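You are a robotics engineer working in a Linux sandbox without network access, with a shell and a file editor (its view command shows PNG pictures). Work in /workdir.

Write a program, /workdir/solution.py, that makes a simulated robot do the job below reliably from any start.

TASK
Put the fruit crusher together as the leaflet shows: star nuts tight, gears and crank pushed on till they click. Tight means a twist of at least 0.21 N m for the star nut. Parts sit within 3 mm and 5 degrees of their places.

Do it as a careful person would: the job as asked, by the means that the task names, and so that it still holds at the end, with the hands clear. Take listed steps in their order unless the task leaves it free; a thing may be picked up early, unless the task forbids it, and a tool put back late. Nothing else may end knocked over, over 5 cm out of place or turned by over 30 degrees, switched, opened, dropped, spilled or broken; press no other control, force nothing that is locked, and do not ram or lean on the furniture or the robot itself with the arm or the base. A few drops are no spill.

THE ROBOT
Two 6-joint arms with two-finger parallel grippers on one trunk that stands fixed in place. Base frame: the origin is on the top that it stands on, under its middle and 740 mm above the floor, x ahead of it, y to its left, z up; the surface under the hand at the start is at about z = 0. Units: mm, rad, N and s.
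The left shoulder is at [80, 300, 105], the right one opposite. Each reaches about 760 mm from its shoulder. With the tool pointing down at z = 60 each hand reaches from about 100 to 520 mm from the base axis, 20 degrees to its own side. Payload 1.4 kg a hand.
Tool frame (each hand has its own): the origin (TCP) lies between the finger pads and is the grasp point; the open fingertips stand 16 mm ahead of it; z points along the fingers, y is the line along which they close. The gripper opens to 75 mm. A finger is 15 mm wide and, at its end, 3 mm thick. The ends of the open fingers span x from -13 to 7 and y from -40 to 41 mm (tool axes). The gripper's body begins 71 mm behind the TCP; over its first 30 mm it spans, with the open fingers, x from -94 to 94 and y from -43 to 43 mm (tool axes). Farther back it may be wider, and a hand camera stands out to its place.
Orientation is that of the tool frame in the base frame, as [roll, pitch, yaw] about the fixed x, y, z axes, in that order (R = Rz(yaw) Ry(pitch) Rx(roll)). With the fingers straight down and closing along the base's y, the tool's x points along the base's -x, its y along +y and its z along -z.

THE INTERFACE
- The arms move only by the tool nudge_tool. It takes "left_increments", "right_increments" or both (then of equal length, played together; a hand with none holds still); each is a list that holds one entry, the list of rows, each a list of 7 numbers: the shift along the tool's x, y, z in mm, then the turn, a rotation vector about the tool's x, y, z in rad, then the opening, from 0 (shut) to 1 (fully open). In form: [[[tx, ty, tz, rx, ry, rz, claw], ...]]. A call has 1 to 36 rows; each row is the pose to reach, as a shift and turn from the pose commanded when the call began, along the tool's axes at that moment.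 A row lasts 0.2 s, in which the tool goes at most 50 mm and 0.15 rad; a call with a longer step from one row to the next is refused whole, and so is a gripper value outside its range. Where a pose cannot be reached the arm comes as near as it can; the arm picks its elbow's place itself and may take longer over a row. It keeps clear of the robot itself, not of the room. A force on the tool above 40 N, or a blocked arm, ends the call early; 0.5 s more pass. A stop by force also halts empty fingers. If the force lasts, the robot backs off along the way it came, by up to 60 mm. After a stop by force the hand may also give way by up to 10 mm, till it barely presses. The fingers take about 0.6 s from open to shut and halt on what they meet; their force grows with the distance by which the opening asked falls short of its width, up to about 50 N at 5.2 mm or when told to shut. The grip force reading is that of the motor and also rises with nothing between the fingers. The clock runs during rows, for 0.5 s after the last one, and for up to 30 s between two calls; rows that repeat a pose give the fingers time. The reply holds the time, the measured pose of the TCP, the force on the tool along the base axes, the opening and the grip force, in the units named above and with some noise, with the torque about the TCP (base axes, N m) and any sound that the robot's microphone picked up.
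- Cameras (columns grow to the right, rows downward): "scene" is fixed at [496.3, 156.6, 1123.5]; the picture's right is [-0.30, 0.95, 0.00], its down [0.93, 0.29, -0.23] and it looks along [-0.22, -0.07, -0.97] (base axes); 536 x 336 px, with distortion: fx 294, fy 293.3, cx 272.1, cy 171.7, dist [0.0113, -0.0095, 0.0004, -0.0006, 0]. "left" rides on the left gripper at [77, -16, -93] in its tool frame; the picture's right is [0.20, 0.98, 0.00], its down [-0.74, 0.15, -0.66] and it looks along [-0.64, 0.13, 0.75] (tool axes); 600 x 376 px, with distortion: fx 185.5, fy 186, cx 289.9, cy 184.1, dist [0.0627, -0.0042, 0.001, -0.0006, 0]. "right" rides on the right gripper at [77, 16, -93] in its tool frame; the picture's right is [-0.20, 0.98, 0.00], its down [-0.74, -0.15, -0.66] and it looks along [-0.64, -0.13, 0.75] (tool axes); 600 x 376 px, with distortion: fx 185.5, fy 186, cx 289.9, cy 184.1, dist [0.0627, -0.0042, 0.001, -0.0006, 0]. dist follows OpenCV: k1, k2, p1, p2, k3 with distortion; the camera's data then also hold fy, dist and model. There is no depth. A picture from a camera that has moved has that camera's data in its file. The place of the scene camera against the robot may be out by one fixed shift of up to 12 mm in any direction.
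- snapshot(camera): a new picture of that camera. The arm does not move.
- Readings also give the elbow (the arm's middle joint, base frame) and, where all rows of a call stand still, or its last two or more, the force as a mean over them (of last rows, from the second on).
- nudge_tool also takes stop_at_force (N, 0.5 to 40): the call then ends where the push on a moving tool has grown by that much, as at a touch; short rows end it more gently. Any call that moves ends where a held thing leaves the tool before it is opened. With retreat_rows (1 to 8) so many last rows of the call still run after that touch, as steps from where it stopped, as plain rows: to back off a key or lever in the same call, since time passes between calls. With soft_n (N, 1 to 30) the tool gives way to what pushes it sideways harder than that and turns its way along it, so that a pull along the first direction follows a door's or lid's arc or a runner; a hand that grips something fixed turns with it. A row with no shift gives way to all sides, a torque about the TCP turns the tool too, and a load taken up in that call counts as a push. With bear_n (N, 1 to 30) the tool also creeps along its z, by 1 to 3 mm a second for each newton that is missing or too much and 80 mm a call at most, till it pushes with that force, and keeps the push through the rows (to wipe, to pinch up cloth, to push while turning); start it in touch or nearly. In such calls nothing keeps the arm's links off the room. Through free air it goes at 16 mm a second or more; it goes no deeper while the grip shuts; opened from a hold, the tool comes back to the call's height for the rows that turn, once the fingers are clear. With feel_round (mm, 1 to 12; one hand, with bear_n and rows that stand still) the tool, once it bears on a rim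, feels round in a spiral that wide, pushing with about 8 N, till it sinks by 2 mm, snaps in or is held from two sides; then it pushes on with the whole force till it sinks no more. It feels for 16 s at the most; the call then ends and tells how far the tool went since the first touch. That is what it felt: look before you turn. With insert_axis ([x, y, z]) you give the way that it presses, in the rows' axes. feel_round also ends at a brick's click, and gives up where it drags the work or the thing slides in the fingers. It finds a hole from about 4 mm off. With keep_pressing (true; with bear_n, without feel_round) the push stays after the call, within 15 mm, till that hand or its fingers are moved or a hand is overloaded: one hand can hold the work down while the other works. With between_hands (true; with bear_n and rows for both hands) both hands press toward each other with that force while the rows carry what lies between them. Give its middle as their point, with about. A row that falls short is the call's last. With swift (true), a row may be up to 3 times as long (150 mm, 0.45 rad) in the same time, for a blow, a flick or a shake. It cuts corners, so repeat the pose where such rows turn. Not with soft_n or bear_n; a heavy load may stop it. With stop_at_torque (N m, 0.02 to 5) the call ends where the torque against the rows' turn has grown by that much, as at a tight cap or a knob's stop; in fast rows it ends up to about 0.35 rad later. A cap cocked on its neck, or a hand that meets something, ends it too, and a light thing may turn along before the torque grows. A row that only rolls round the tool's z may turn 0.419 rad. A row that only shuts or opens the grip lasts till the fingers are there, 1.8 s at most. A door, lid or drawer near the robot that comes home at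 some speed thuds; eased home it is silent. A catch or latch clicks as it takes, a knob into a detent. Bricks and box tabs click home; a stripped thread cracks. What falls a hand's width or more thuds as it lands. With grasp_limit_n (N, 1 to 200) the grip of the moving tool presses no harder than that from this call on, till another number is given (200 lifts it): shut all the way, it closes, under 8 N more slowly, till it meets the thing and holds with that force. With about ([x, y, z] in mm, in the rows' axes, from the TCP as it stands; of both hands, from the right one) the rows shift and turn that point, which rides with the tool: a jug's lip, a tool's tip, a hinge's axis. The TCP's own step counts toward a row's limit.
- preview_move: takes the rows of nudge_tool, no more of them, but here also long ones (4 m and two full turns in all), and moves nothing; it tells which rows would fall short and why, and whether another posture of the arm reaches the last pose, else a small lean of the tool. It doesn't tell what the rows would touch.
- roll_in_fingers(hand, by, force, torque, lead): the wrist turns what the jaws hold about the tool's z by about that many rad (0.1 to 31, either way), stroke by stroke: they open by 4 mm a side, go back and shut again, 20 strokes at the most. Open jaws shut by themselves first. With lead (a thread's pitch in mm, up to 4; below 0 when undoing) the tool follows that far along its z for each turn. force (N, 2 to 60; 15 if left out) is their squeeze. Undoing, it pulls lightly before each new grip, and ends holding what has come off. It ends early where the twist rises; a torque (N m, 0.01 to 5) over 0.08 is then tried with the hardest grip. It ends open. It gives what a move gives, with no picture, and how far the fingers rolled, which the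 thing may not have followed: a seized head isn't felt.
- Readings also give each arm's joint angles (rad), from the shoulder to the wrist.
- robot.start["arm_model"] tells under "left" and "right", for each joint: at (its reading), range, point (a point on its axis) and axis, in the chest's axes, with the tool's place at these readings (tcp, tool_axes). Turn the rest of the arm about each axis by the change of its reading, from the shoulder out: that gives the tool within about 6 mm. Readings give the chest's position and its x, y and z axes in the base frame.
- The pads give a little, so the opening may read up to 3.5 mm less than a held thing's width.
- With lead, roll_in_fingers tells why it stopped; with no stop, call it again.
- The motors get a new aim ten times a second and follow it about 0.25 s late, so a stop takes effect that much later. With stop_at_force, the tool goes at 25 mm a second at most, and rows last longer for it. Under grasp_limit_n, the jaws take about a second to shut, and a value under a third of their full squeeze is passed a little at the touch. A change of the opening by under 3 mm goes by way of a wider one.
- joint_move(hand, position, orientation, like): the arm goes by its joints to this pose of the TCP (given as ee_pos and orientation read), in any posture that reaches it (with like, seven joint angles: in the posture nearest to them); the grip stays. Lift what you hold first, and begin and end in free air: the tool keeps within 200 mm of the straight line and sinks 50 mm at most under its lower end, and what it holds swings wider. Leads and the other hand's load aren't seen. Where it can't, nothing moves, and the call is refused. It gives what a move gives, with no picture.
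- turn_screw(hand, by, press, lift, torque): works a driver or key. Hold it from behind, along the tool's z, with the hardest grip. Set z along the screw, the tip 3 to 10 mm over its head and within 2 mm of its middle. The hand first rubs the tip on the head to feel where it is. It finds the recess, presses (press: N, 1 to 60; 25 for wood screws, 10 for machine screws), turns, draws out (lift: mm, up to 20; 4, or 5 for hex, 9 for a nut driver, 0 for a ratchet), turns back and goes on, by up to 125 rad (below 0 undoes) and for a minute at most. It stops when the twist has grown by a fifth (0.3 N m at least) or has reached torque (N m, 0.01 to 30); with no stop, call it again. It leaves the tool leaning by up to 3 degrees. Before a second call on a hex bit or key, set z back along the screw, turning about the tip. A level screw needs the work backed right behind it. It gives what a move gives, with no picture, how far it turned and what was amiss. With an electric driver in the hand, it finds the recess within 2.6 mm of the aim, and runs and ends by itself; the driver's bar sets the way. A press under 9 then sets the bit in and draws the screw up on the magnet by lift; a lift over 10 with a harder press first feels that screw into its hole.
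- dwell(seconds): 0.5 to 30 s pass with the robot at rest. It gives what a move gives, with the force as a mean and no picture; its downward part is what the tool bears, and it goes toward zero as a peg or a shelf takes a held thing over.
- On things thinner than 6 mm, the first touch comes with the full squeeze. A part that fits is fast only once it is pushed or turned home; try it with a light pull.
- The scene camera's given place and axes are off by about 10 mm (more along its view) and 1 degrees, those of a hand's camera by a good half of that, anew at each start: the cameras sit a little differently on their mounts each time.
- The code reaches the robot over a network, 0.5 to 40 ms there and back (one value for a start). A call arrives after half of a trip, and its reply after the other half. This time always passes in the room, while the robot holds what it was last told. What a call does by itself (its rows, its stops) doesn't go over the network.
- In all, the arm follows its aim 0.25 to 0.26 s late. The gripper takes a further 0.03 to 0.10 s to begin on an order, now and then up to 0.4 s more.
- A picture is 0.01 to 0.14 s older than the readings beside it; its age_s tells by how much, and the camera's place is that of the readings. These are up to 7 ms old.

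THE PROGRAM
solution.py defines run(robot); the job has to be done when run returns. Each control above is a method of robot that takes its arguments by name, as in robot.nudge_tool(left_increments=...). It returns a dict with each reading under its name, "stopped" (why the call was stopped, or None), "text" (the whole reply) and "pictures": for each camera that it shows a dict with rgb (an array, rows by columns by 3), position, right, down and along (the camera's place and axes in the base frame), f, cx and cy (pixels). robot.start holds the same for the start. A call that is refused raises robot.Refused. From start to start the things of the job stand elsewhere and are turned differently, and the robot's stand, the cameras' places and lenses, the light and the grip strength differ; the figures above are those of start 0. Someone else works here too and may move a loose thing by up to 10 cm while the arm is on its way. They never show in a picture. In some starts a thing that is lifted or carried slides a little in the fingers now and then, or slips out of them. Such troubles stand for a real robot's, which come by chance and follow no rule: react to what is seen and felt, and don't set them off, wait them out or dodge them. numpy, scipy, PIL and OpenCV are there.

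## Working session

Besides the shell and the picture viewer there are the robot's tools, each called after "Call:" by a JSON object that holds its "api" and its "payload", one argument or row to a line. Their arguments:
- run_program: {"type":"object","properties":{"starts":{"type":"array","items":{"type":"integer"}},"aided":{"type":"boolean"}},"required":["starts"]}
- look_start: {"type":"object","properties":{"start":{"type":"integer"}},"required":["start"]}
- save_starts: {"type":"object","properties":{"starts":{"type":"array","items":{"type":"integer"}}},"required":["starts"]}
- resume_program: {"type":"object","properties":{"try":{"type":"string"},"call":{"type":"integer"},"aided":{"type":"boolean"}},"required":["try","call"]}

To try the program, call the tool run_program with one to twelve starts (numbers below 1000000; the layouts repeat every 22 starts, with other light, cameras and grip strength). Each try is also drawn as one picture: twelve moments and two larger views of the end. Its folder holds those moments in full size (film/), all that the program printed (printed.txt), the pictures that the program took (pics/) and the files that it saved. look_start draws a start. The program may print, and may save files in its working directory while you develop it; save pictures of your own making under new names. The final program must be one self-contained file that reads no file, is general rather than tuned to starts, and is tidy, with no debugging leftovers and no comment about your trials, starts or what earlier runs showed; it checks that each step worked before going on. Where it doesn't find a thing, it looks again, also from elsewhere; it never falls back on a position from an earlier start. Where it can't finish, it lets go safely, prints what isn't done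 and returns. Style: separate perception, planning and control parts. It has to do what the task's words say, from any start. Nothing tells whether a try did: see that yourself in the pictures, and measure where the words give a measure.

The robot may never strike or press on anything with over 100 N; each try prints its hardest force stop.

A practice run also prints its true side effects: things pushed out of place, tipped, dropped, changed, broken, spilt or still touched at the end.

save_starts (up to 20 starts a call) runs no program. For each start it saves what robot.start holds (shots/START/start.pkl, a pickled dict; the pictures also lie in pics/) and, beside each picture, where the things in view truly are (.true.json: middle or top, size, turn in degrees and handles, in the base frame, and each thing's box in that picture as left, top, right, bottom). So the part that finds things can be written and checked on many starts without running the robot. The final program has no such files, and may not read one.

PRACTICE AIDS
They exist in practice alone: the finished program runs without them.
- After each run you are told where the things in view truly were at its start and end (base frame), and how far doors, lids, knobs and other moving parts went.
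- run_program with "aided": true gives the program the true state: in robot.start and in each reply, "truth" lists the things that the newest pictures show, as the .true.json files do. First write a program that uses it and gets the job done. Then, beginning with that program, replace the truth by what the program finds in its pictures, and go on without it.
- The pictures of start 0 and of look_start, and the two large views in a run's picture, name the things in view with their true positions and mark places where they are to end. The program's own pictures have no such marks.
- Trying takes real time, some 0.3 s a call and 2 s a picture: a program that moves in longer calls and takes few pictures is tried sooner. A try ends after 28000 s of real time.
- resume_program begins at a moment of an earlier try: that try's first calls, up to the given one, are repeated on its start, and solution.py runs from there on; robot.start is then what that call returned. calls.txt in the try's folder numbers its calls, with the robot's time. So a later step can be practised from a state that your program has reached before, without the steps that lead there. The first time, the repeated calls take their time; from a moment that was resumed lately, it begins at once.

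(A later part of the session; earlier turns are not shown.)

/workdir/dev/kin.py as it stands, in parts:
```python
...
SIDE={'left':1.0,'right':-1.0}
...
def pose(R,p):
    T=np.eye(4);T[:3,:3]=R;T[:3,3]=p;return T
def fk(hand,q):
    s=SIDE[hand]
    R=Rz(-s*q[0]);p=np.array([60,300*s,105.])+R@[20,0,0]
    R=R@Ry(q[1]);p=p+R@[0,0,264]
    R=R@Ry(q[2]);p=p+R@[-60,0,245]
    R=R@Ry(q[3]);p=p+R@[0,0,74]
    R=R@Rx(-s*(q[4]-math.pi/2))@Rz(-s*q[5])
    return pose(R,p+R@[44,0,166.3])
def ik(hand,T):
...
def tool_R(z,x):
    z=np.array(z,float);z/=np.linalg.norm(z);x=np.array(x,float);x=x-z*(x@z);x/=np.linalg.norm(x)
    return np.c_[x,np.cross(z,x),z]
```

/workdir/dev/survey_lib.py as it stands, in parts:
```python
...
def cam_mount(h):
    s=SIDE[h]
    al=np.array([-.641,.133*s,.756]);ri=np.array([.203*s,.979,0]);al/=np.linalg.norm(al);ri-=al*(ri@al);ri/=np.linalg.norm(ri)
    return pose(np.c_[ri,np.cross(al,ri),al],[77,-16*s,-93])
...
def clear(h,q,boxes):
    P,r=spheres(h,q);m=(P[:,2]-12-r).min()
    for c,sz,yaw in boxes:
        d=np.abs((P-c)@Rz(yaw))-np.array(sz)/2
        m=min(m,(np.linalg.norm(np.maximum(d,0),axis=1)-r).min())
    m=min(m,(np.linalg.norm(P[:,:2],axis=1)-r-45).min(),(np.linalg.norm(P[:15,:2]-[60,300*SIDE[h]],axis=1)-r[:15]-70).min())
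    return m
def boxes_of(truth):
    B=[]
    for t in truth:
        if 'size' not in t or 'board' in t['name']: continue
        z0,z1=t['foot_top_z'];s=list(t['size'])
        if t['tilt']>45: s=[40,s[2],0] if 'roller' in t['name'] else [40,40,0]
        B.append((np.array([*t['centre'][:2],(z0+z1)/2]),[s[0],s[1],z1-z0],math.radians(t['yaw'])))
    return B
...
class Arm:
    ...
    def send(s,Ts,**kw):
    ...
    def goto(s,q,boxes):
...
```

```bash
cd /workdir; cat dev/f1.py dev/f4.py dev/f6.py; cat dev/ex3.py; cat dev/mont.py; python -c "
import json
print(json.dumps(json.load(open('shots/0/pics/000_scene.true.json')),indent=None)[:6000])
" || ls shots/0 shots/0/pics
```

```text
from vis0 import *
def frame(p):
    g=type('P',(),p);S=[box(-g.L,g.L,-g.W,g.W,0,g.zb)]
    for s in (1,-1):
        y=sorted((s*g.yi,s*g.yo))
        S+=[box(-g.Lw,g.Lw,*y,g.zb,g.zs),box(-g.Lw,g.a0,*y,g.zs,g.H),box(g.a1,g.b0,*y,g.zs,g.H),box(g.b1,g.Lw,*y,g.zs,g.H)]
        S+=[box(*sorted((s*g.c0,s*g.Lw)),-g.yi,g.yi,g.zc,g.H),cylinder(g.rs,g.H,g.zt,at=(s*g.xs,0),corners=12),box(*sorted((s*g.r0,s*g.r1)),-g.yi,g.yi,g.zb,g.zr)]
    return S
par=dict(L=108,W=75,zb=8,yi=50,yo=60,Lw=108,zs=72,H=104,a0=-31,a1=-10,b0=10,b1=31,c0=90,zc=92,rs=4,zt=116,xs=96,r0=67,r1=72,zr=13)
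if __name__=='__main__':
    L=pickle.load(open('/workdir/runs/004_start0/log.pkl','rb'))
    sh=Shape(frame(par),3);obs=[];F=shift(290,10,12)
    for r in L[:10]:
        pic=Pic(r['pictures']['left']);m=finger_mask('left');T=inverse(pic.T)@F
        best=max((fine(pic,sh,coarse(pic,sh,T,[5,5,5,.04,.04,.04],m,seed=k),m) for k in range(3)),key=lambda a:a[1])
        print(best[1],to_twist(inverse(pic.T)@F@inverse(best[0]))/[1,1,1,DEG,DEG,DEG]);obs.append([pic,best[0],m])
    montage([draw(o[0],[(sh,o[1])],(0,0,600,230),1.5,o[2]) for o in obs],2,'/workdir/out/a.png')
    pickle.dump([o[1] for o in obs],open('/workdir/out/f1.pkl','wb'))
from vis0 import *
from crops import centre_of
L=pickle.load(open('/workdir/runs/005_start12/log.pkl','rb'))
def G(p): return type('P',(),p)
def across(outline,x0,x1): return Solid([[x0,y,z] for y,z in outline],[[x1,y,z] for y,z in outline])
def bearing(p):
    g=G(p);S=[box(-g.t,g.t,-g.f,g.f,0,g.zf)]
    for s in (1,-1):
        S.append(across([(s*g.f,0),(s*g.wb,0),(s*g.wb,g.H),(s*g.fc,g.H),(s*g.f,g.zc)],-g.t,g.t))
        for k in (1,-1): S.append(box(*sorted((k*g.gi,k*g.t)),*sorted((s*g.wb,s*g.w)),0,g.H))
    return S
def gear(p):
    g=G(p);return [cylinder(g.R,0,g.h,corners=24),cylinder(g.r,g.h,g.H,corners=16),cylinder(g.b,g.H-.3,g.H+.02,corners=12)]
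def nut(p):
    g=G(p);S=[cylinder(g.r,0,g.h,corners=16),cylinder(g.ri,g.h,g.H,corners=12)]
    return S+[cylinder(g.rl,g.h,g.H,at=(g.R-g.rl)*heading(k*PI/3+g.ph)[:2],corners=12) for k in range(6)]
def crank(p):
    g=G(p);return [cylinder(g.r,0,g.h,corners=16),box(-g.a0,g.a1,-g.w,g.w,g.h,g.h1),cylinder(g.k0,g.h1,g.z1,g.k1,at=(g.l,0),corners=16),cylinder(g.k1,g.z1,g.z2,g.k2,at=(g.l,0),corners=16),cylinder(g.k2,g.z2,g.H,g.k3,at=(g.l,0),corners=16)]
def roller(p):
    g=G(p);return [cylinder(g.R,-g.b,g.b,corners=24),cylinder(g.r,-g.e0,-g.b,corners=12),cylinder(g.r,g.b,g.e1,corners=12),cylinder(g.rr,g.c0,g.c1,corners=12)]
def rounded(a,b,r): return np.array([[sx*(a-r)+r*math.cos(t),sy*(b-r)+r*math.sin(t)] for k,(sx,sy) in enumerate(((1,1),(-1,1),(-1,-1),(1,-1))) for t in k*PI/2+np.array([0,PI/4,PI/2])])
def dish(p):
    g=G(p);return walls(rounded(g.a0-g.t,g.b0-g.t,g.r-g.t),rounded(g.a0,g.b0,g.r),0,g.H,rounded(g.a-g.t,g.b-g.t,g.r-g.t),rounded(g.a,g.b,g.r),smooth=True)
def hopper(p):
    g=G(p);R=lambda a,b:rectangle(-a,a,-b,b)
    return walls(R(g.a0,g.b0),R(g.pa,g.pb),0,g.tp)+walls(R(g.a0,g.b0),R(g.a0+g.t,g.b0+g.t),g.tp,g.H,R(g.a-g.t,g.b-g.t),R(g.a,g.b))+[cylinder(g.hr,g.tp-.3,g.tp+.02,at=(0,s*g.hy),corners=12) for s in (1,-1)]
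def place(t,off=(0,0,0)): return shift(*t['centre'])@rot_z(t['yaw']*DEG)@shift(*off)
def job(name,build,par,fixed,Tf,idx,rounds=(2,2,1.5,1.5,1,1,1,.7,.7),spacing=1.,extra=()):
    sh=Shape(build(par),spacing);obs=[]
    for r,t in [(L[i],centre_of(L,(name,)) if name else centre_of(L,L[i]['tag'])) for i in idx]+list(extra):
        h=list(r['pictures'])[0];pic=Pic(r['pictures'][h]);m=finger_mask(h);T=inverse(pic.T)@Tf(t)
        if len(samples(pic,sh,T,m)[0])<40: continue
        best=max((fine(pic,sh,coarse(pic,sh,T,[4,4,4,.04,.04,.04],m,seed=k),m,(2,1.5,1,1,.7),(3,3,3,.02,.02,.02),T[:3,3]) for k in range(3)),key=lambda a:a[1]);obs.append([pic,best[0],m])
    sh=fit_shape(build,par,[k for k in par if k not in fixed],obs,rounds,spacing)
    ims=[]
    for pic,T,m in obs:
        uv=pic.proj(apply(T,sh.corners));uv=np.clip(uv,0,[599,375]);c=((uv.min(0)+uv.max(0))/2).astype(int);w=int((uv.max(0)-uv.min(0)).max()*.55+4)
        ims.append(cv2.resize(draw(pic,[(sh,T)],(c[0]-w,c[1]-w,c[0]+w,c[1]+w),max(1,round(310/(2*w))),m),(310,310)))
    return ims
if __name__=='__main__':
    ims=job(None,bearing,dict(t=8.5,f=5.3,zf=8,wb=10.3,H=34,fc=8,zc=31,gi=6.5,w=13),('H',),lambda t:place(t,(0,0,-17)),[56,57,58,61,62,63,64,67,68,69,70])
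    ims+=job(None,gear,dict(R=22,h=8,r=10,H=20,b=5),('H',),lambda t:place(t,(0,0,-10)),[20,21,22,23,26,28])
    ims+=job(None,nut,dict(r=8,h=10,ri=13,H=23,rl=5,R=15,ph=0),('H',),lambda t:place(t,(0,0,-11.5)),[29,30,31,32,33])
    montage(ims,6,'/workdir/out/a.png')
from vis0 import *
def meas(r,h): return pose(Rotation.from_euler('xyz',r[h+'_orientation']).as_matrix(),r[h+'_ee_pos'])
def fingers(p,gap):
    g=type('P',(),p);S=[]
    zs=[g.z0,g.z1,g.z2,g.z3];th=[g.t0,g.t1,g.t2,g.t3]
    lin=lambda a,b,z:a+(b-a)*(z-g.z0)/(g.z3-g.z0)
    for s in (1,-1):
        sec=[]
        for z,t in zip(zs,th):
            xa,xb,i=lin(g.a0,g.a3,z),lin(g.b0,g.b3,z),lin(g.i0,g.i3,z)
            sec.append([[xa,s*(gap/2+i),z],[xb,s*(gap/2+i),z],[xb,s*(gap/2+t),z],[xa,s*(gap/2+t),z]])
        S+=[Solid(a,b) for a,b in zip(sec,sec[1:])]
    return S
par=dict(z0=16,z1=3,z2=-15,z3=-54,t0=2.2,t1=4.5,t2=11,t3=28,a0=-7,a3=-68,b0=7,b3=3,i0=0,i3=2)
Ms={'left':[],'right':[]};groups=[]
for s in range(20):
    d=pickle.load(open(f'/workdir/shots/{s}/start.pkl','rb'))
    for h in Ms:
        p=Pic(d['pictures'][h]);M=inverse(meas(d,h))@p.T;Ms[h].append(to_twist(M));groups.append([h,[(p,75.)],None,1])
for h in Ms: print(h,np.mean(Ms[h],0),np.std(Ms[h],0));Ms[h]=from_twist(np.mean(Ms[h],0));print(np.array2string(Ms[h],precision=4))
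L=pickle.load(open('/workdir/runs/005_start12/log.pkl','rb'))
for h in Ms: groups.append([h,[(Pic(r['pictures'][h]),75*r['tag'][1]) for r in L if r['tag'][0]=='gap' and h in r['pictures']],None,1])
m=np.zeros((376,600),bool);m[258:]=1
for g in groups:
    p,gap=g[1][-1];g[2]=coarse(p,Shape(fingers(par,gap)),inverse(Ms[g[0]]),[3,3,3,.008,.008,.008],m)
import kin
for r in L[71:76]:
    p=Pic(r['pictures']['right']);T=inverse(p.T)@kin.fk('left',r['cmd']['left']);sh=Shape(fingers(par,75))
    best=max((fine(p,sh,coarse(p,sh,T,[6,6,6,.03,.03,.03],finger_mask('right'),seed=k),finger_mask('right'),(2,1.5,1),(3,3,3,.02,.02,.02),T[:3,3]) for k in range(4)),key=lambda a:a[1])
    print(best[1]);groups.append(['other',[(p,75.)],best[0],0])
free=[k for k in par if k!='z3']
for sig in (4,4,3,3,2,2,1.5,1.5,1,1,.7,.7):
    cache={};nf=len(free);N=nf+6*len(groups);rows=[];E=[];W=[];pr=np.zeros((N,N));b0=np.zeros(N);pr[:nf,:nf]=np.eye(nf)*.3
    for i,(h,pics,T,own) in enumerate(groups):
        sl=slice(nf+6*i,nf+6*i+6)
        if own:
            w=1/np.array([3,3,3,.008,.008,.008])**2*3;pr[sl,sl]=np.diag(w);b0[sl]=-w*to_twist(T@Ms[h])
        else: pr[sl,sl]=np.diag([.01,.01,.01,10,10,10])
        for pic,gap in pics:
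            if gap not in cache:
                sh=Shape(fingers(par,gap));cache[gap]=sh,np.array([(Shape(fingers({**par,k:par[k]+.01},gap),like=sh).points-sh.points)/.01 for k in free])
            sh,dP=cache[gap]
            idx,P,uv,n,Ln=samples(pic,sh,T,m if own else finger_mask('right'));J=jac(pic,P,uv,n,np.zeros(3));ts,gg=profiles(pic,uv,n,2*sig+1);e,s=peaks(ts,gg,sig*1.5)
            A=np.zeros((len(idx),N));A[:,:nf]=np.einsum('knj,nj->nk',dP[:,idx]@T[:3,:3].T,J[:,:3]);A[:,sl]=J
            rows.append(A);E.append(e);W.append(s/(s+8)*np.minimum(Ln,4)*(1 if own else 3))
    A=np.vstack(rows);e=np.concatenate(E);w0=np.concatenate(W);d=np.zeros(N)
    for _ in range(4):
        w=w0/(1+((e-A@d)/(.5*sig))**2)**2;H=A.T@(A*w[:,None])+pr;d=np.linalg.solve(H,A.T@(w*e)+b0)
    for k,v in zip(free,d): par[k]+=v
    for i,g in enumerate(groups): g[2]=from_twist(d[nf+6*i:nf+6*i+6])@g[2]
print({k:round(float(v),2) for k,v in par.items()},((np.abs(e-A@d)<.5)*w0).sum()/w0.sum())
D=np.array([to_twist(g[2]@Ms[g[0]]) for g in groups if g[3]])/[1,1,1,DEG,DEG,DEG]
print(D[0::2].mean(0),D[1::2].mean(0),D.std(0),np.abs(D).max(0));print(D[[24,40,25,41]])
ims=[draw(groups[i][1][k][0],[(Shape(fingers(par,groups[i][1][k][1])),groups[i][2])],b,2.5) for i,k,b in ((40,4,(110,130,450,270)),(41,1,(110,130,450,270)),(44,0,(130,30,470,170)),(42,0,(130,5,470,145)))]
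montage(ims,2,'/workdir/out/a.png')
def run(robot):
    LOG=[]
    truth=robot.start['truth'];B=boxes_of(truth)
    A={h:Arm(robot,h) for h in SIDE}
    park={h:np.array([-.5,-.3,1.6,1.3,1.57,0]) for h in SIDE}
    def snap(h,tag):
        r=robot.snapshot(camera=h);r['tag']=tag;r['cmd']={k:ik(k,A[k].C) for k in A};LOG.append(r)
    for h in SIDE: A[h].goto(park[h],B)
    snap('scene','scene')
    by={};yw={}
    for t in truth:
        by.setdefault(t['name'],[]).append(np.array(t['centre']));yw.setdefault(t['name'],[]).append(t.get('yaw',0))
    F=by['crusher frame'][0]
    d=math.radians
    small=lambda n,k,views:[(n+str(k),by[n][k],az,el,50) for az,el in views]
    ring=((0,89),(180,55),(90,50),(-90,50),(135,30),(-135,30))
    jobs={'left':[('frame',F+[0,0,20],az,el,170) for az,el in ((0,89),(90,60),(90,35),(135,45),(180,55),(90,15),(120,25))]
        +[(n,by[n][0]+[0,dy,0],az,el,60) for n in ('long-shafted roller','short-shafted roller') for dy,az,el in ((0,0,89),(70,90,35),(70,0,89),(60,180,55),(0,150,55))]
        +small('black gear',0,ring)+small('white gear',0,ring[:4])+small('star nut',0,ring[:5])+small('star nut',1,ring[:3])
        +[('crank',by['crank'][0],az,el,70) for az,el in ((0,89),(180,50),(90,45),(-90,45),(135,30),(-135,30))],
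      'right':[('frame',F+[0,0,20],az,el,170) for az,el in ((0,89),(-90,60),(-90,35),(-135,45),(180,55))]
        +[('dish',by['pulp dish'][0],az,el,120) for az,el in ((0,89),(-90,50),(180,55),(-135,40))]
        +[('hopper',by['hopper'][0],az,el,160) for az,el in ((0,89),(90,55),(180,55),(-90,50),(135,45),(-135,45))]
        +small('bearing',0,ring)+small('bearing',1,ring)+small('bearing',2,ring[:4])}
    for h in SIDE:
        for g in (.7,.4,.2,0,1.):
            A[h].grip=g;A[h].send([A[h].C]*5);snap(h,('gap',g))
        for name,P,az,el,dm in jobs[h]:
            v=find_view(h,P,d(az),d(el),B,dm,(.35,.5) if dm<100 else (.25,.35),12)
            print(h,name,az,el,v and v[2])
            if v and A[h].goto(v[1],B): snap(h,(name,az,el))
        A[h].goto(park[h],B)
    # the right camera looks at the left hand
    A['right'].goto(ik('right',pose(tool_R([.3,1,-.1],[0,0,-1]),[300,-90,400])),B)
    for roll in (-1.8,-.9,0,.9,1.57):
        for z,p in (([.8,-.5,-.4],[400,20,330]),):
            q=ik('left',pose(tool_R(z,[0,0,-1])@Rz(roll),p))
            if q is not None and A['left'].goto(q,B): snap('right',('hand',roll))
    pickle.dump(LOG,open('log.pkl','wb'))
import pickle, cv2, numpy as np, sys
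def gam(im,g=.7): return ((im/255.)**g*255).astype(np.uint8)
def montage(ims,cols,path='out/a.png'):
    h=max(i.shape[0] for i in ims);w=max(i.shape[1] for i in ims)
    rows=-(-len(ims)//cols);o=np.zeros((rows*h,cols*w,3),np.uint8)
    for k,i in enumerate(ims): o[k//cols*h:k//cols*h+i.shape[0],k%cols*w:k%cols*w+i.shape[1]]=i
    cv2.imwrite(path,o)
if __name__=='__main__':
    L=pickle.load(open(sys.argv[1],'rb'));idx=eval(sys.argv[2]);sc=float(sys.argv[3]);cols=int(sys.argv[4])
    box=eval(sys.argv[5]) if len(sys.argv)>5 else (0,0,600,376)
    ims=[]
    for i in idx:
        r=L[i];p=list(r['pictures'].values())[0]
        im=gam(p['rgb'][box[1]:box[3],box[0]:box[2],::-1]);im=cv2.resize(im,None,fx=sc,fy=sc,interpolation=cv2.INTER_CUBIC)
        cv2.putText(im,f"{i} {r.get('tag','')}",(5,im.shape[0]-8),0,.6,(0,255,255),1);ims.append(im)
    montage(ims,cols)
{"time_s": 0.0, "things": [{"name": "pulp dish", "centre": [250.0, -140.0, 30.0], "size": [92.0, 130.0, 36.0], "yaw": 90.0, "tilt": 0, "foot_top_z": [12.0, 48.0], "box": [200, 141, 234, 179]}, {"name": "bearing", "centre": [347.0, -113.0, 29.0], "size": [17.0, 26.0, 34.0], "yaw": -69.0, "tilt": 0, "foot_top_z": [12.0, 46.0], "box": [212, 182, 219, 191]}, {"name": "bearing", "centre": [429.0, -25.0, 29.0], "size": [17.0, 26.0, 34.0], "yaw": 135.0, "tilt": 0, "foot_top_z": [12.0, 46.0], "box": [226, 210, 235, 218]}, {"name": "bearing", "centre": [450.0, -72.0, 29.0], "size": [17.0, 26.0, 34.0], "yaw": -53.0, "tilt": 0, "foot_top_z": [12.0, 46.0], "box": [212, 212, 221, 221]}, {"name": "bearing", "centre": [434.0, 63.0, 29.0], "size": [17.0, 26.0, 34.0], "yaw": 134.0, "tilt": 0, "foot_top_z": [12.0, 46.0], "box": [249, 219, 256, 227]}, {"name": "long-shafted roller", "centre": [214.0, 209.0, 32.0], "size": [40.0, 40.0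, 174.0], "yaw": 0.0, "tilt": 90, "foot_top_z": [11.0, 53.0], "box": [285, 169, 329, 187]}, {"name": "short-shafted roller", "centre": [299.0, 199.0, 32.0], "size": [40.0, 40.0, 155.0], "yaw": 0.0, "tilt": 90, "foot_top_z": [11.0, 53.0], "box": [279, 190, 319, 207]}, {"name": "hopper", "centre": [249.0, -334.0, 46.0], "size": [138.0, 214.0, 68.0], "yaw": -36.0, "tilt": 0, "foot_top_z": [12.0, 80.0], "box": [143, 119, 201, 178]}, {"name": "white gear", "centre": [502.0, 171.0, 19.0], "size": [42.0, 42.0, 20.0], "yaw": -136.0, "tilt": 31, "foot_top_z": [-5.0, 43.0], "box": [269, 243, 282, 256]}, {"name": "black gear", "centre": [336.0, 445.0, 22.0], "size": [42.0, 42.0, 20.0], "yaw": -80.0, "tilt": 0, "foot_top_z": [12.0, 32.0], "box": [354, 222, 366, 235]}, {"name": "crank", "centre": [459.0, 420.0, 38.0], "size": [78.0, 22.0, 62.0], "yaw": -35.0, "tilt": 14, "foot_top_z": [-2.0, 78.0], "box": [337, 251, 356, 269]}, {"name": "star nut", "centre": [211.0, 461.0, 12.0], "size": [30.0, 30.0, 23.0], "yaw": 122.0, "tilt": 3, "foot_top_z": [-1.0, 25.0], "box": [367, 194, 375, 202]}, {"name": "star nut", "centre": [437.0, 123.0, 24.0], "size": [30.0, 30.0, 23.0], "yaw": 35.0, "tilt": 0, "foot_top_z": [12.0, 35.0], "box": [264, 225, 272, 232]}, {"name": "crusher board", "centre": [330.0, 20.0, 13.0], "size": [860.0, 330.0, 26.0], "yaw": 90.0, "tilt": 0, "foot_top_z": [0.0, 26.0], "box": [129, 129, 370, 272]}, {"name": "crusher frame", "centre": [290.0, 10.0, 70.0], "size": [150.0, 216.0, 116.0], "yaw": 90.0, "tilt": 0, "foot_top_z": [12.0, 128.0], "box": [223, 145, 279, 216]}, {"name": "pink straining cloth", "centre": [399.0, 729.0, 13.0], "corners": [[475.0, 837.0, 1.0], [316.0, 848.0, 1.0], [301.0, 629.0, 2.0], [470.0, 603.0, 2.0]], "top_z": 44.0, "own_corners": [[316.0, 848.0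, 1.0], [301.0, 629.0, 2.0], [470.0, 603.0, 2.0], [475.0, 837.0, 1.0]], "lies_open": 0.37, "box": [393, 235, 467, 302]}]}
```

View /workdir/start0/pics/000_scene.png

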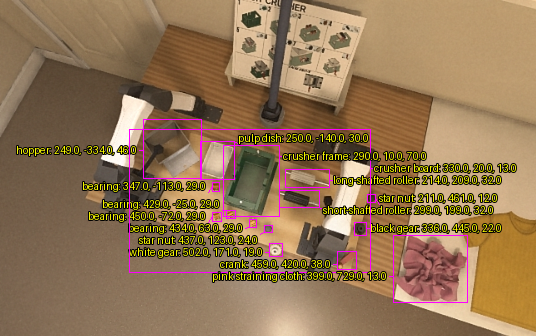

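```bash
cd /workdir; python dev/mont.py runs/005_start12/log.pkl "[6,8,10,14,47,51]" 1 2; python - <<'E'
import pickle
L=pickle.load(open('/workdir/runs/005_start12/log.pkl','rb'))
print([(i,r['tag']) for i,r in enumerate(L)])
E
tail -30 runs/005_start12/printed.txt; head -20 runs/005_start12/calls.txt
```

```text
[(0, 'scene'), (1, ('gap', 0.7)), (2, ('gap', 0.4)), (3, ('gap', 0.2)), (4, ('gap', 0)), (5, ('gap', 1.0)), (6, ('frame', 0, 89)), (7, ('frame', 90, 60)), (8, ('frame', 90, 35)), (9, ('frame', 135, 45)), (10, ('frame', 180, 55)), (11, ('frame', 90, 15)), (12, ('frame', 120, 25)), (13, ('long-shafted roller', 0, 89)), (14, ('long-shafted roller', 90, 35)), (15, ('short-shafted roller', 0, 89)), (16, ('short-shafted roller', 90, 35)), (17, ('short-shafted roller', 0, 89)), (18, ('short-shafted roller', 180, 55)), (19, ('short-shafted roller', 150, 55)), (20, ('black gear0', 0, 89)), (21, ('black gear0', 180, 55)), (22, ('black gear0', 90, 50)), (23, ('black gear0', -90, 50)), (24, ('black gear0', 135, 30)), (25, ('black gear0', -135, 30)), (26, ('white gear0', 0, 89)), (27, ('white gear0', 180, 55)), (28, ('white gear0', 90, 50)), (29, ('star nut0', 0, 89)), (30, ('star nut0', 180, 55)), (31, ('star nut0', 90, 50)), (32, ('star nut0', -90, 50)), (33, ('star nut0', 135, 30)), (34, ('crank', 0, 89)), (35, ('crank', 180, 50)), (36, ('crank', 90, 45)), (37, ('crank', -90, 45)), (38, ('crank', 135, 30)), (39, ('crank', -135, 30)), (40, ('gap', 0.7)), (41, ('gap', 0.4)), (42, ('gap', 0.2)), (43, ('gap', 0)), (44, ('gap', 1.0)), (45, ('frame', 0, 89)), (46, ('frame', -90, 60)), (47, ('frame', -90, 35)), (48, ('frame', -135, 45)), (49, ('frame', 180, 55)), (50, ('dish', 0, 89)), (51, ('dish', -90, 50)), (52, ('dish', 180, 55)), (53, ('dish', -135, 40)), (54, ('hopper',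 90, 55)), (55, ('hopper', 135, 45)), (56, ('bearing0', 180, 55)), (57, ('bearing0', 90, 50)), (58, ('bearing0', -90, 50)), (59, ('bearing0', 135, 30)), (60, ('bearing0', -135, 30)), (61, ('bearing1', 0, 89)), (62, ('bearing1', 180, 55)), (63, ('bearing1', 90, 50)), (64, ('bearing1', -90, 50)), (65, ('bearing1', 135, 30)), (66, ('bearing1', -135, 30)), (67, ('bearing2', 0, 89)), (68, ('bearing2', 180, 55)), (69, ('bearing2', 90, 50)), (70, ('bearing2', -90, 50)), (71, ('hand', -1.8)), (72, ('hand', -0.9)), (73, ('hand', 0)), (74, ('hand', 0.9)), (75, ('hand', 1.57))]
right dish 0 89 170
right dish -90 50 150
right dish 180 55 150
right dish -135 40 150
right hopper 0 89 180
no path
right hopper 90 55 170
right hopper 180 55 None
right hopper -90 50 170
no path
right hopper 135 45 170
right hopper -135 45 170
no path
right bearing0 0 89 130
no path
right bearing0 180 55 90
right bearing0 90 50 80
right bearing0 -90 50 80
right bearing0 135 30 60
right bearing0 -135 30 60
right bearing1 0 89 130
right bearing1 180 55 90
right bearing1 90 50 100
right bearing1 -90 50 90
right bearing1 135 30 60
right bearing1 -135 30 60
right bearing2 0 89 130
right bearing2 180 55 90
right bearing2 90 50 80
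right bearing2 -90 50 80
1 0.7 s joint_move
2 1.4 s joint_move
3 3.4 s nudge_tool
4 5.3 s nudge_tool
5 5.3 s snapshot
6 7.0 s nudge_tool
7 7.0 s snapshot
8 8.8 s nudge_tool
9 8.8 s snapshot
10 10.5 s nudge_tool
11 10.5 s snapshot
12 12.0 s nudge_tool
13 12.0 s snapshot
14 13.9 s nudge_tool
15 13.9 s snapshot
16 20.5 s nudge_tool
17 20.5 s snapshot
18 23.3 s nudge_tool
19 23.3 s snapshot
20 24.9 s nudge_tool
```

View /workdir/out/a.png

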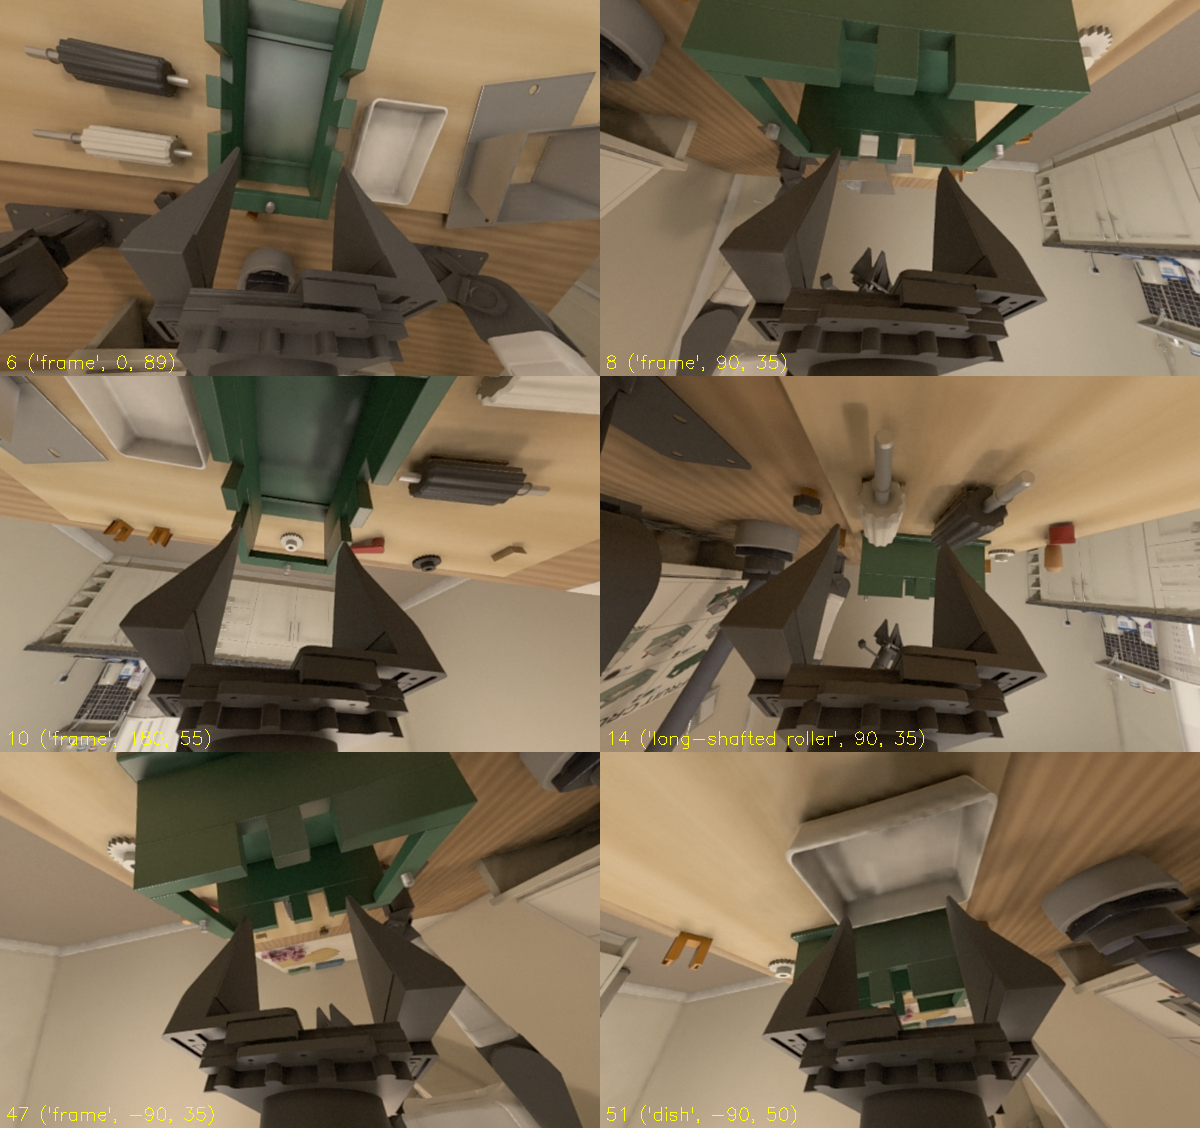

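```bash
cd /workdir; tail -3 runs/005_start12/calls.txt; cat > dev/ex4.py <<'E'
def run(robot):
    import time
    LOG=[];FR=[];t0=time.time()
    truth=robot.start['truth'];B=boxes_of(truth)
    A={h:Arm(robot,h) for h in SIDE}
    park={h:np.array([-.5,-.3,1.6,1.3,1.57,0]) for h in SIDE}
    def strip(r): return {k:v for k,v in r.items() if k not in ('pictures','truth')}
    def snap(h,tag):
        r=robot.snapshot(camera=h);r['tag']=tag;r['cmd']={k:ik(k,A[k].C) for k in A};r['read']=strip(A[h].r);LOG.append(r)
    for h in SIDE: A[h].goto(park[h],B)
    F=[np.array(t['centre']) for t in truth if t['name']=='crusher frame'][0]
    rng=np.random.default_rng(int(abs(robot.start['left_ee_pos'][0])*10))
    for h in SIDE:
        a=A[h];s=SIDE[h]
        q0=ik(h,pose(tool_R([.3,-.3*s,-1],[1,-s,0]),[300,F[1]+110*s,190]))
        a.goto(q0,B)
        def go(qs,tag):
            a.send([fk(h,q) for q in qs]);FR.append((h,tag,qs[-1],strip(a.r)))
        go([q0],'first');go([q0]*3,'wait');go([q0]*10,'wait')
        t1=time.time()
        for k in list(range(1,9))+list(range(7,-9,-1))+list(range(-7,1)): go([q0+.005*k],'ramp')
        print('ramp',time.time()-t1)
        for sg in (1,-1):
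            for hold in (1,2):
                go([q0+.03*sg]*2,'off')
                go([q0+sg*amp*(-1)**(k+1) for k,amp in enumerate((.025,.02,.016,.012,.009,.006,.003,0)) for _ in range(hold)],'dither')
        for sg in (1,-1):
            for n in (1,2,6):
                go([q0+.04*sg]*3,'off');go([q0+.04*sg*(1-(k+1)/n) for k in range(n)],('come',n));go([q0]*3,'wait')
        print(h,'friction',time.time()-t0,a.r['clock'])
        M=cam_mount(h);n=0
        while n<14:
            q=np.array([rng.uniform(.2,1.3),rng.uniform(-.3,1.),rng.uniform(.7,2.2),rng.uniform(0,1.45),rng.uniform(.8,2.3),rng.uniform(-1.9,1.9)])
            T=fk(h,q);C=T@M;c=C[:3,:3].T@(F+[0,0,15]-C[:3,3])
            if not(170<c[2]<300 and abs(c[0]/c[2])<.6 and -.62<c[1]/c[2]<-.25) or clear(h,q,B)<30: continue
            if not a.goto(q,B): continue
            n+=1;t1=time.time();snap(h,('view',n));t2=time.time()
            if n<=3:
                for sg in (1,-1):
                    go([q+.04*sg]*3+[q]*2,'back');snap(h,('back',n,sg))
        print(h,'views',time.time()-t0,a.r['clock'],t2-t1)
        a.goto(park[h],B)
    print(a.r['text'])
    pickle.dump((LOG,FR,robot.start),open('log.pkl','wb'))
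E
cat dev/kin.py dev/survey_lib.py dev/ex4.py > solution.py; python -c "import solution"
```

```text
156 308.2 s snapshot
157 309.9 s nudge_tool
158 309.9 s snapshot
```

Call:
{"api": "run_program", "payload": {
  "starts": [13,17,12],
  "aided": true
}}

```text
start 13: the program crashed; ended at 9 s after 7 calls; force stops 0; side effects: none; picture: runs/006_start13/film.png
truly, at the start (base frame, mm): pulp dish middle [250.0, -40.0, 30.0], turned 90.0 degrees; bearing middle [325.0, -284.0, 29.0], turned 112.0 degrees; bearing middle [429.0, -53.0, 29.0], turned 167.0 degrees; bearing middle [367.0, -87.0, 29.0], turned 150.0 degrees; bearing middle [437.0, 37.0, 29.0], turned -105.0 degrees; long-shafted roller middle [214.0, 309.0, 32.0], turned 0.0 degrees; short-shafted roller middle [299.0, 300.0, 32.0], turned 0.0 degrees; hopper middle [280.0, -190.0, 46.0], turned 90.0 degrees; white gear middle [489.0, 108.0, 22.0], turned -39.0 degrees; black gear middle [403.0, 270.0, 22.0], turned -129.0 degrees; crank middle [318.0, 506.0, 38.0], turned -41.0 degrees; star nut middle [480.0, 213.0, 24.0], turned -137.0 degrees; star nut middle [166.0, 440.0, 24.0], turned 21.0 degrees; crusher board middle [330.0, 120.0, 13.0], turned 90.0 degrees; crusher frame middle [290.0, 110.0, 70.0], turned 90.0 degrees
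truly, at the end (base frame, mm): pulp dish middle [250.0, -40.0, 30.0], turned 90.0 degrees; bearing middle [325.0, -284.0, 29.0], turned 112.0 degrees; bearing middle [429.0, -53.0, 29.0], turned 167.0 degrees; bearing middle [367.0, -87.0, 29.0], turned 150.0 degrees; bearing middle [437.0, 37.0, 29.0], turned -105.0 degrees; long-shafted roller middle [214.0, 309.0, 32.0], turned 0.0 degrees; short-shafted roller middle [299.0, 300.0, 32.0], turned 0.0 degrees; hopper middle [280.0, -190.0, 46.0], turned 90.0 degrees; white gear middle [489.0, 108.0, 22.0], turned -39.0 degrees; black gear middle [403.0, 270.0, 22.0], turned -129.0 degrees; crank middle [318.0, 506.0, 38.0], turned -41.0 degrees; star nut middle [480.0, 213.0, 24.0], turned -137.0 degrees; crusher frame middle [290.0, 110.0, 70.0], turned 90.0 degrees; crusher board middle [330.0, 120.0, 13.0], turned 90.0 degrees
!! ['left hand out of reach, approached as far as the arm can: row 14 (row 14: joint 6 at its end (1 is at the shoulder); short by 5.0 mm and 0.052 rad)']
Traceback (most recent call last):
  File "solution.py", line 149, in run
    go([q0],'first');go([q0]*3,'wait');go([q0]*10,'wait')
    ~~^^^^^^^^^^^^^^
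  File "solution.py", line 148, in go
    a.send([fk(h,q) for q in qs]);FR.append((h,tag,qs[-1],strip(a.r)))
    ~~~~~~^^^^^^^^^^^^^^^^^^^^^^^
  File "solution.py", line 103, in send
    s.r=s.robot.nudge_tool(**{s.h+'_increments':[rows]},**kw);s.C=Ts[i:i+36][-1].copy()
        ~~~~~~~~~~~~~~~~~~^^^^^^^^^^^^^^^^^^^^^^^^^^^^^^^^^^^
Refused: row 1 steps farther than a row can; nothing moved

start 17: the program crashed; ended at 9 s after 7 calls; force stops 0; side effects: none; picture: runs/006_start17/film.png
truly, at the start (base frame, mm): pulp dish middle [329.0, -133.0, 30.0], turned 85.0 degrees; bearing middle [472.0, -82.0, 29.0], turned -170.0 degrees; bearing middle [202.0, -171.0, 29.0], turned -121.0 degrees; bearing middle [480.0, -292.0, 29.0], turned 64.0 degrees; bearing middle [525.0, -232.0, 9.0], turned -169.0 degrees; long-shafted roller middle [214.0, 209.0, 32.0], turned 0.0 degrees; short-shafted roller middle [299.0, 200.0, 32.0], turned 0.0 degrees; hopper middle [271.0, -350.0, 46.0], turned 132.0 degrees; white gear middle [511.0, 125.0, 17.0], turned 9.0 degrees; black gear middle [447.0, 100.0, 22.0], turned -107.0 degrees; crank middle [434.0, 189.0, 38.0], turned 168.0 degrees; star nut middle [386.0, 270.0, 24.0], turned 159.0 degrees; crusher board middle [330.0, 20.0, 13.0], turned 90.0 degrees; crusher frame middle [290.0, 10.0, 70.0], turned 90.0 degrees; pink straining cloth middle [399.0, 729.0, 13.0], its own corners [[316.0, 848.0, 1.0], [301.0, 629.0, 2.0], [470.0, 603.0, 2.0], [475.0, 837.0, 1.0]], 37% lying open
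truly, at the end (base frame, mm): pulp dish middle [329.0, -133.0, 30.0], turned 85.0 degrees; bearing middle [472.0, -82.0, 29.0], turned -170.0 degrees; bearing middle [202.0, -171.0, 29.0], turned -121.0 degrees; bearing middle [480.0, -292.0, 29.0], turned 64.0 degrees; bearing middle [525.0, -232.0, 9.0], turned -169.0 degrees; long-shafted roller middle [214.0, 209.0, 32.0], turned 0.0 degrees; short-shafted roller middle [299.0, 200.0, 32.0], turned 0.0 degrees; hopper middle [271.0, -350.0, 46.0], turned 132.0 degrees; white gear middle [511.0, 125.0, 17.0], turned 9.0 degrees; black gear middle [447.0, 100.0, 22.0], turned -107.0 degrees; crank middle [434.0, 189.0, 38.0], turned 168.0 degrees; star nut middle [206.0, 413.0, 24.0], turned 19.0 degrees; star nut middle [386.0, 270.0, 24.0], turned 159.0 degrees; crusher frame middle [290.0, 10.0, 70.0], turned 90.0 degrees; crusher board middle [330.0, 20.0, 13.0], turned 90.0 degrees
!! ['left hand out of reach, approached as far as the arm can: row 13 (row 13: joint 6 at its end (1 is at the shoulder); short by 18.0 mm and 0.122 rad)']
Traceback (most recent call last):
  File "solution.py", line 149, in run
    go([q0],'first');go([q0]*3,'wait');go([q0]*10,'wait')
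    ~~^^^^^^^^^^^^^^
  File "solution.py", line 148, in go
    a.send([fk(h,q) for q in qs]);FR.append((h,tag,qs[-1],strip(a.r)))
    ~~~~~~^^^^^^^^^^^^^^^^^^^^^^^
  File "solution.py", line 103, in send
    s.r=s.robot.nudge_tool(**{s.h+'_increments':[rows]},**kw);s.C=Ts[i:i+36][-1].copy()
        ~~~~~~~~~~~~~~~~~~^^^^^^^^^^^^^^^^^^^^^^^^^^^^^^^^^^^
Refused: row 1 steps farther than a row can; nothing moved

start 12: the program crashed; ended at 9 s after 7 calls; force stops 0; side effects: none; picture: runs/006_start12/film.png
truly, at the start (base frame, mm): pulp dish middle [250.0, -140.0, 30.0], turned 90.0 degrees; bearing middle [485.0, -236.0, 29.0], turned -3.0 degrees; bearing middle [494.0, -93.0, 29.0], turned -154.0 degrees; bearing middle [484.0, -308.0, 29.0], turned 105.0 degrees; bearing middle [135.0, 35.0, 17.0], turned 61.0 degrees; long-shafted roller middle [214.0, 209.0, 32.0], turned 0.0 degrees; short-shafted roller middle [299.0, 200.0, 32.0], turned 0.0 degrees; hopper middle [258.0, -324.0, 46.0], turned 103.0 degrees; white gear middle [461.0, 14.0, 22.0], turned -137.0 degrees; black gear middle [472.0, 281.0, 22.0], turned 71.0 degrees; crank middle [450.0, 139.0, 38.0], turned -53.0 degrees; star nut middle [229.0, 430.0, 24.0], turned -179.0 degrees; star nut middle [132.0, 170.0, 12.0], turned -108.0 degrees; crusher board middle [330.0, 20.0, 13.0], turned 90.0 degrees; crusher frame middle [290.0, 10.0, 70.0], turned 90.0 degrees; pink straining cloth middle [399.0, 729.0, 13.0], its own corners [[316.0, 848.0, 1.0], [301.0, 629.0, 2.0], [470.0, 603.0, 2.0], [475.0, 837.0, 1.0]], 37% lying open
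truly, at the end (base frame, mm): pulp dish middle [250.0, -140.0, 30.0], turned 90.0 degrees; bearing middle [485.0, -236.0, 29.0], turned -3.0 degrees; bearing middle [494.0, -93.0, 29.0], turned -154.0 degrees; bearing middle [484.0, -308.0, 29.0], turned 105.0 degrees; bearing middle [135.0, 35.0, 17.0], turned 61.0 degrees; long-shafted roller middle [214.0, 209.0, 32.0], turned 0.0 degrees; short-shafted roller middle [299.0, 200.0, 32.0], turned 0.0 degrees; hopper middle [258.0, -324.0, 46.0], turned 103.0 degrees; white gear middle [461.0, 14.0, 22.0], turned -137.0 degrees; black gear middle [472.0, 281.0, 22.0], turned 71.0 degrees; crank middle [450.0, 139.0, 38.0], turned -53.0 degrees; star nut middle [229.0, 430.0, 24.0], turned -179.0 degrees; star nut middle [132.0, 170.0, 12.0], turned -108.0 degrees; crusher frame middle [290.0, 10.0, 70.0], turned 90.0 degrees; crusher board middle [330.0, 20.0, 13.0], turned 90.0 degrees
!! ['left hand out of reach, approached as far as the arm can: row 13 (row 13: joint 6 at its end (1 is at the shoulder); short by 18.0 mm and 0.122 rad)']
Traceback (most recent call last):
  File "solution.py", line 149, in run
    go([q0],'first');go([q0]*3,'wait');go([q0]*10,'wait')
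    ~~^^^^^^^^^^^^^^
  File "solution.py", line 148, in go
    a.send([fk(h,q) for q in qs]);FR.append((h,tag,qs[-1],strip(a.r)))
    ~~~~~~^^^^^^^^^^^^^^^^^^^^^^^
  File "solution.py", line 103, in send
    s.r=s.robot.nudge_tool(**{s.h+'_increments':[rows]},**kw);s.C=Ts[i:i+36][-1].copy()
        ~~~~~~~~~~~~~~~~~~^^^^^^^^^^^^^^^^^^^^^^^^^^^^^^^^^^^
Refused: row 1 steps farther than a row can; nothing moved
```

```bash
cd /workdir; ls runs; for d in runs/00[6-9]*; do echo $d; head -8 $d/printed.txt; stat -c '%y' $d/log.pkl; done
```

```text
002_start1
003_start0
004_start0
005_start12
006_start12
006_start13
006_start17
runs/006_start12
!! ['left hand out of reach, approached as far as the arm can: row 13 (row 13: joint 6 at its end (1 is at the shoulder); short by 18.0 mm and 0.122 rad)']
Traceback (most recent call last):
  File "solution.py", line 149, in run
    go([q0],'first');go([q0]*3,'wait');go([q0]*10,'wait')
runs/006_start13
!! ['left hand out of reach, approached as far as the arm can: row 14 (row 14: joint 6 at its end (1 is at the shoulder); short by 5.0 mm and 0.052 rad)']
Traceback (most recent call last):
  File "solution.py", line 149, in run
    go([q0],'first');go([q0]*3,'wait');go([q0]*10,'wait')
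runs/006_start17
!! ['left hand out of reach, approached as far as the arm can: row 13 (row 13: joint 6 at its end (1 is at the shoulder); short by 18.0 mm and 0.122 rad)']
Traceback (most recent call last):
  File "solution.py", line 149, in run
    go([q0],'first');go([q0]*3,'wait');go([q0]*10,'wait')stat: cannot statx 'runs/006_start12/log.pkl': No such file or directory
stat: cannot statx 'runs/006_start13/log.pkl': No such file or directory
stat: cannot statx 'runs/006_start17/log.pkl': No such file or directory
```

```bash
cd /workdir; sed -i 's/q0=ik(h,pose(tool_R(\[.3,-.3\*s,-1\],\[1,-s,0\]),\[300,F\[1\]+110\*s,190\]))/q0=np.array([.4,.25,1.3,1.2,1.4,.5])/' dev/ex4.py; cat dev/kin.py dev/survey_lib.py dev/ex4.py > solution.py; python -c "
from solution import *
print(fk('left',np.array([.4,.25,1.3,1.2,1.4,.5])))"; grep -n "q0=np" dev/ex4.py
```

```text
[[-9.59745979e-01 -1.89446154e-02  2.80229829e-01  3.93428785e+02]
 [-1.07166713e-01  9.46941500e-01 -3.03013351e-01  1.05771158e+02]
 [-2.59620783e-01 -3.20847155e-01 -9.10853529e-01  1.94578006e+02]
 [ 0.00000000e+00  0.00000000e+00  0.00000000e+00  1.00000000e+00]]
15:        q0=np.array([.4,.25,1.3,1.2,1.4,.5])
```

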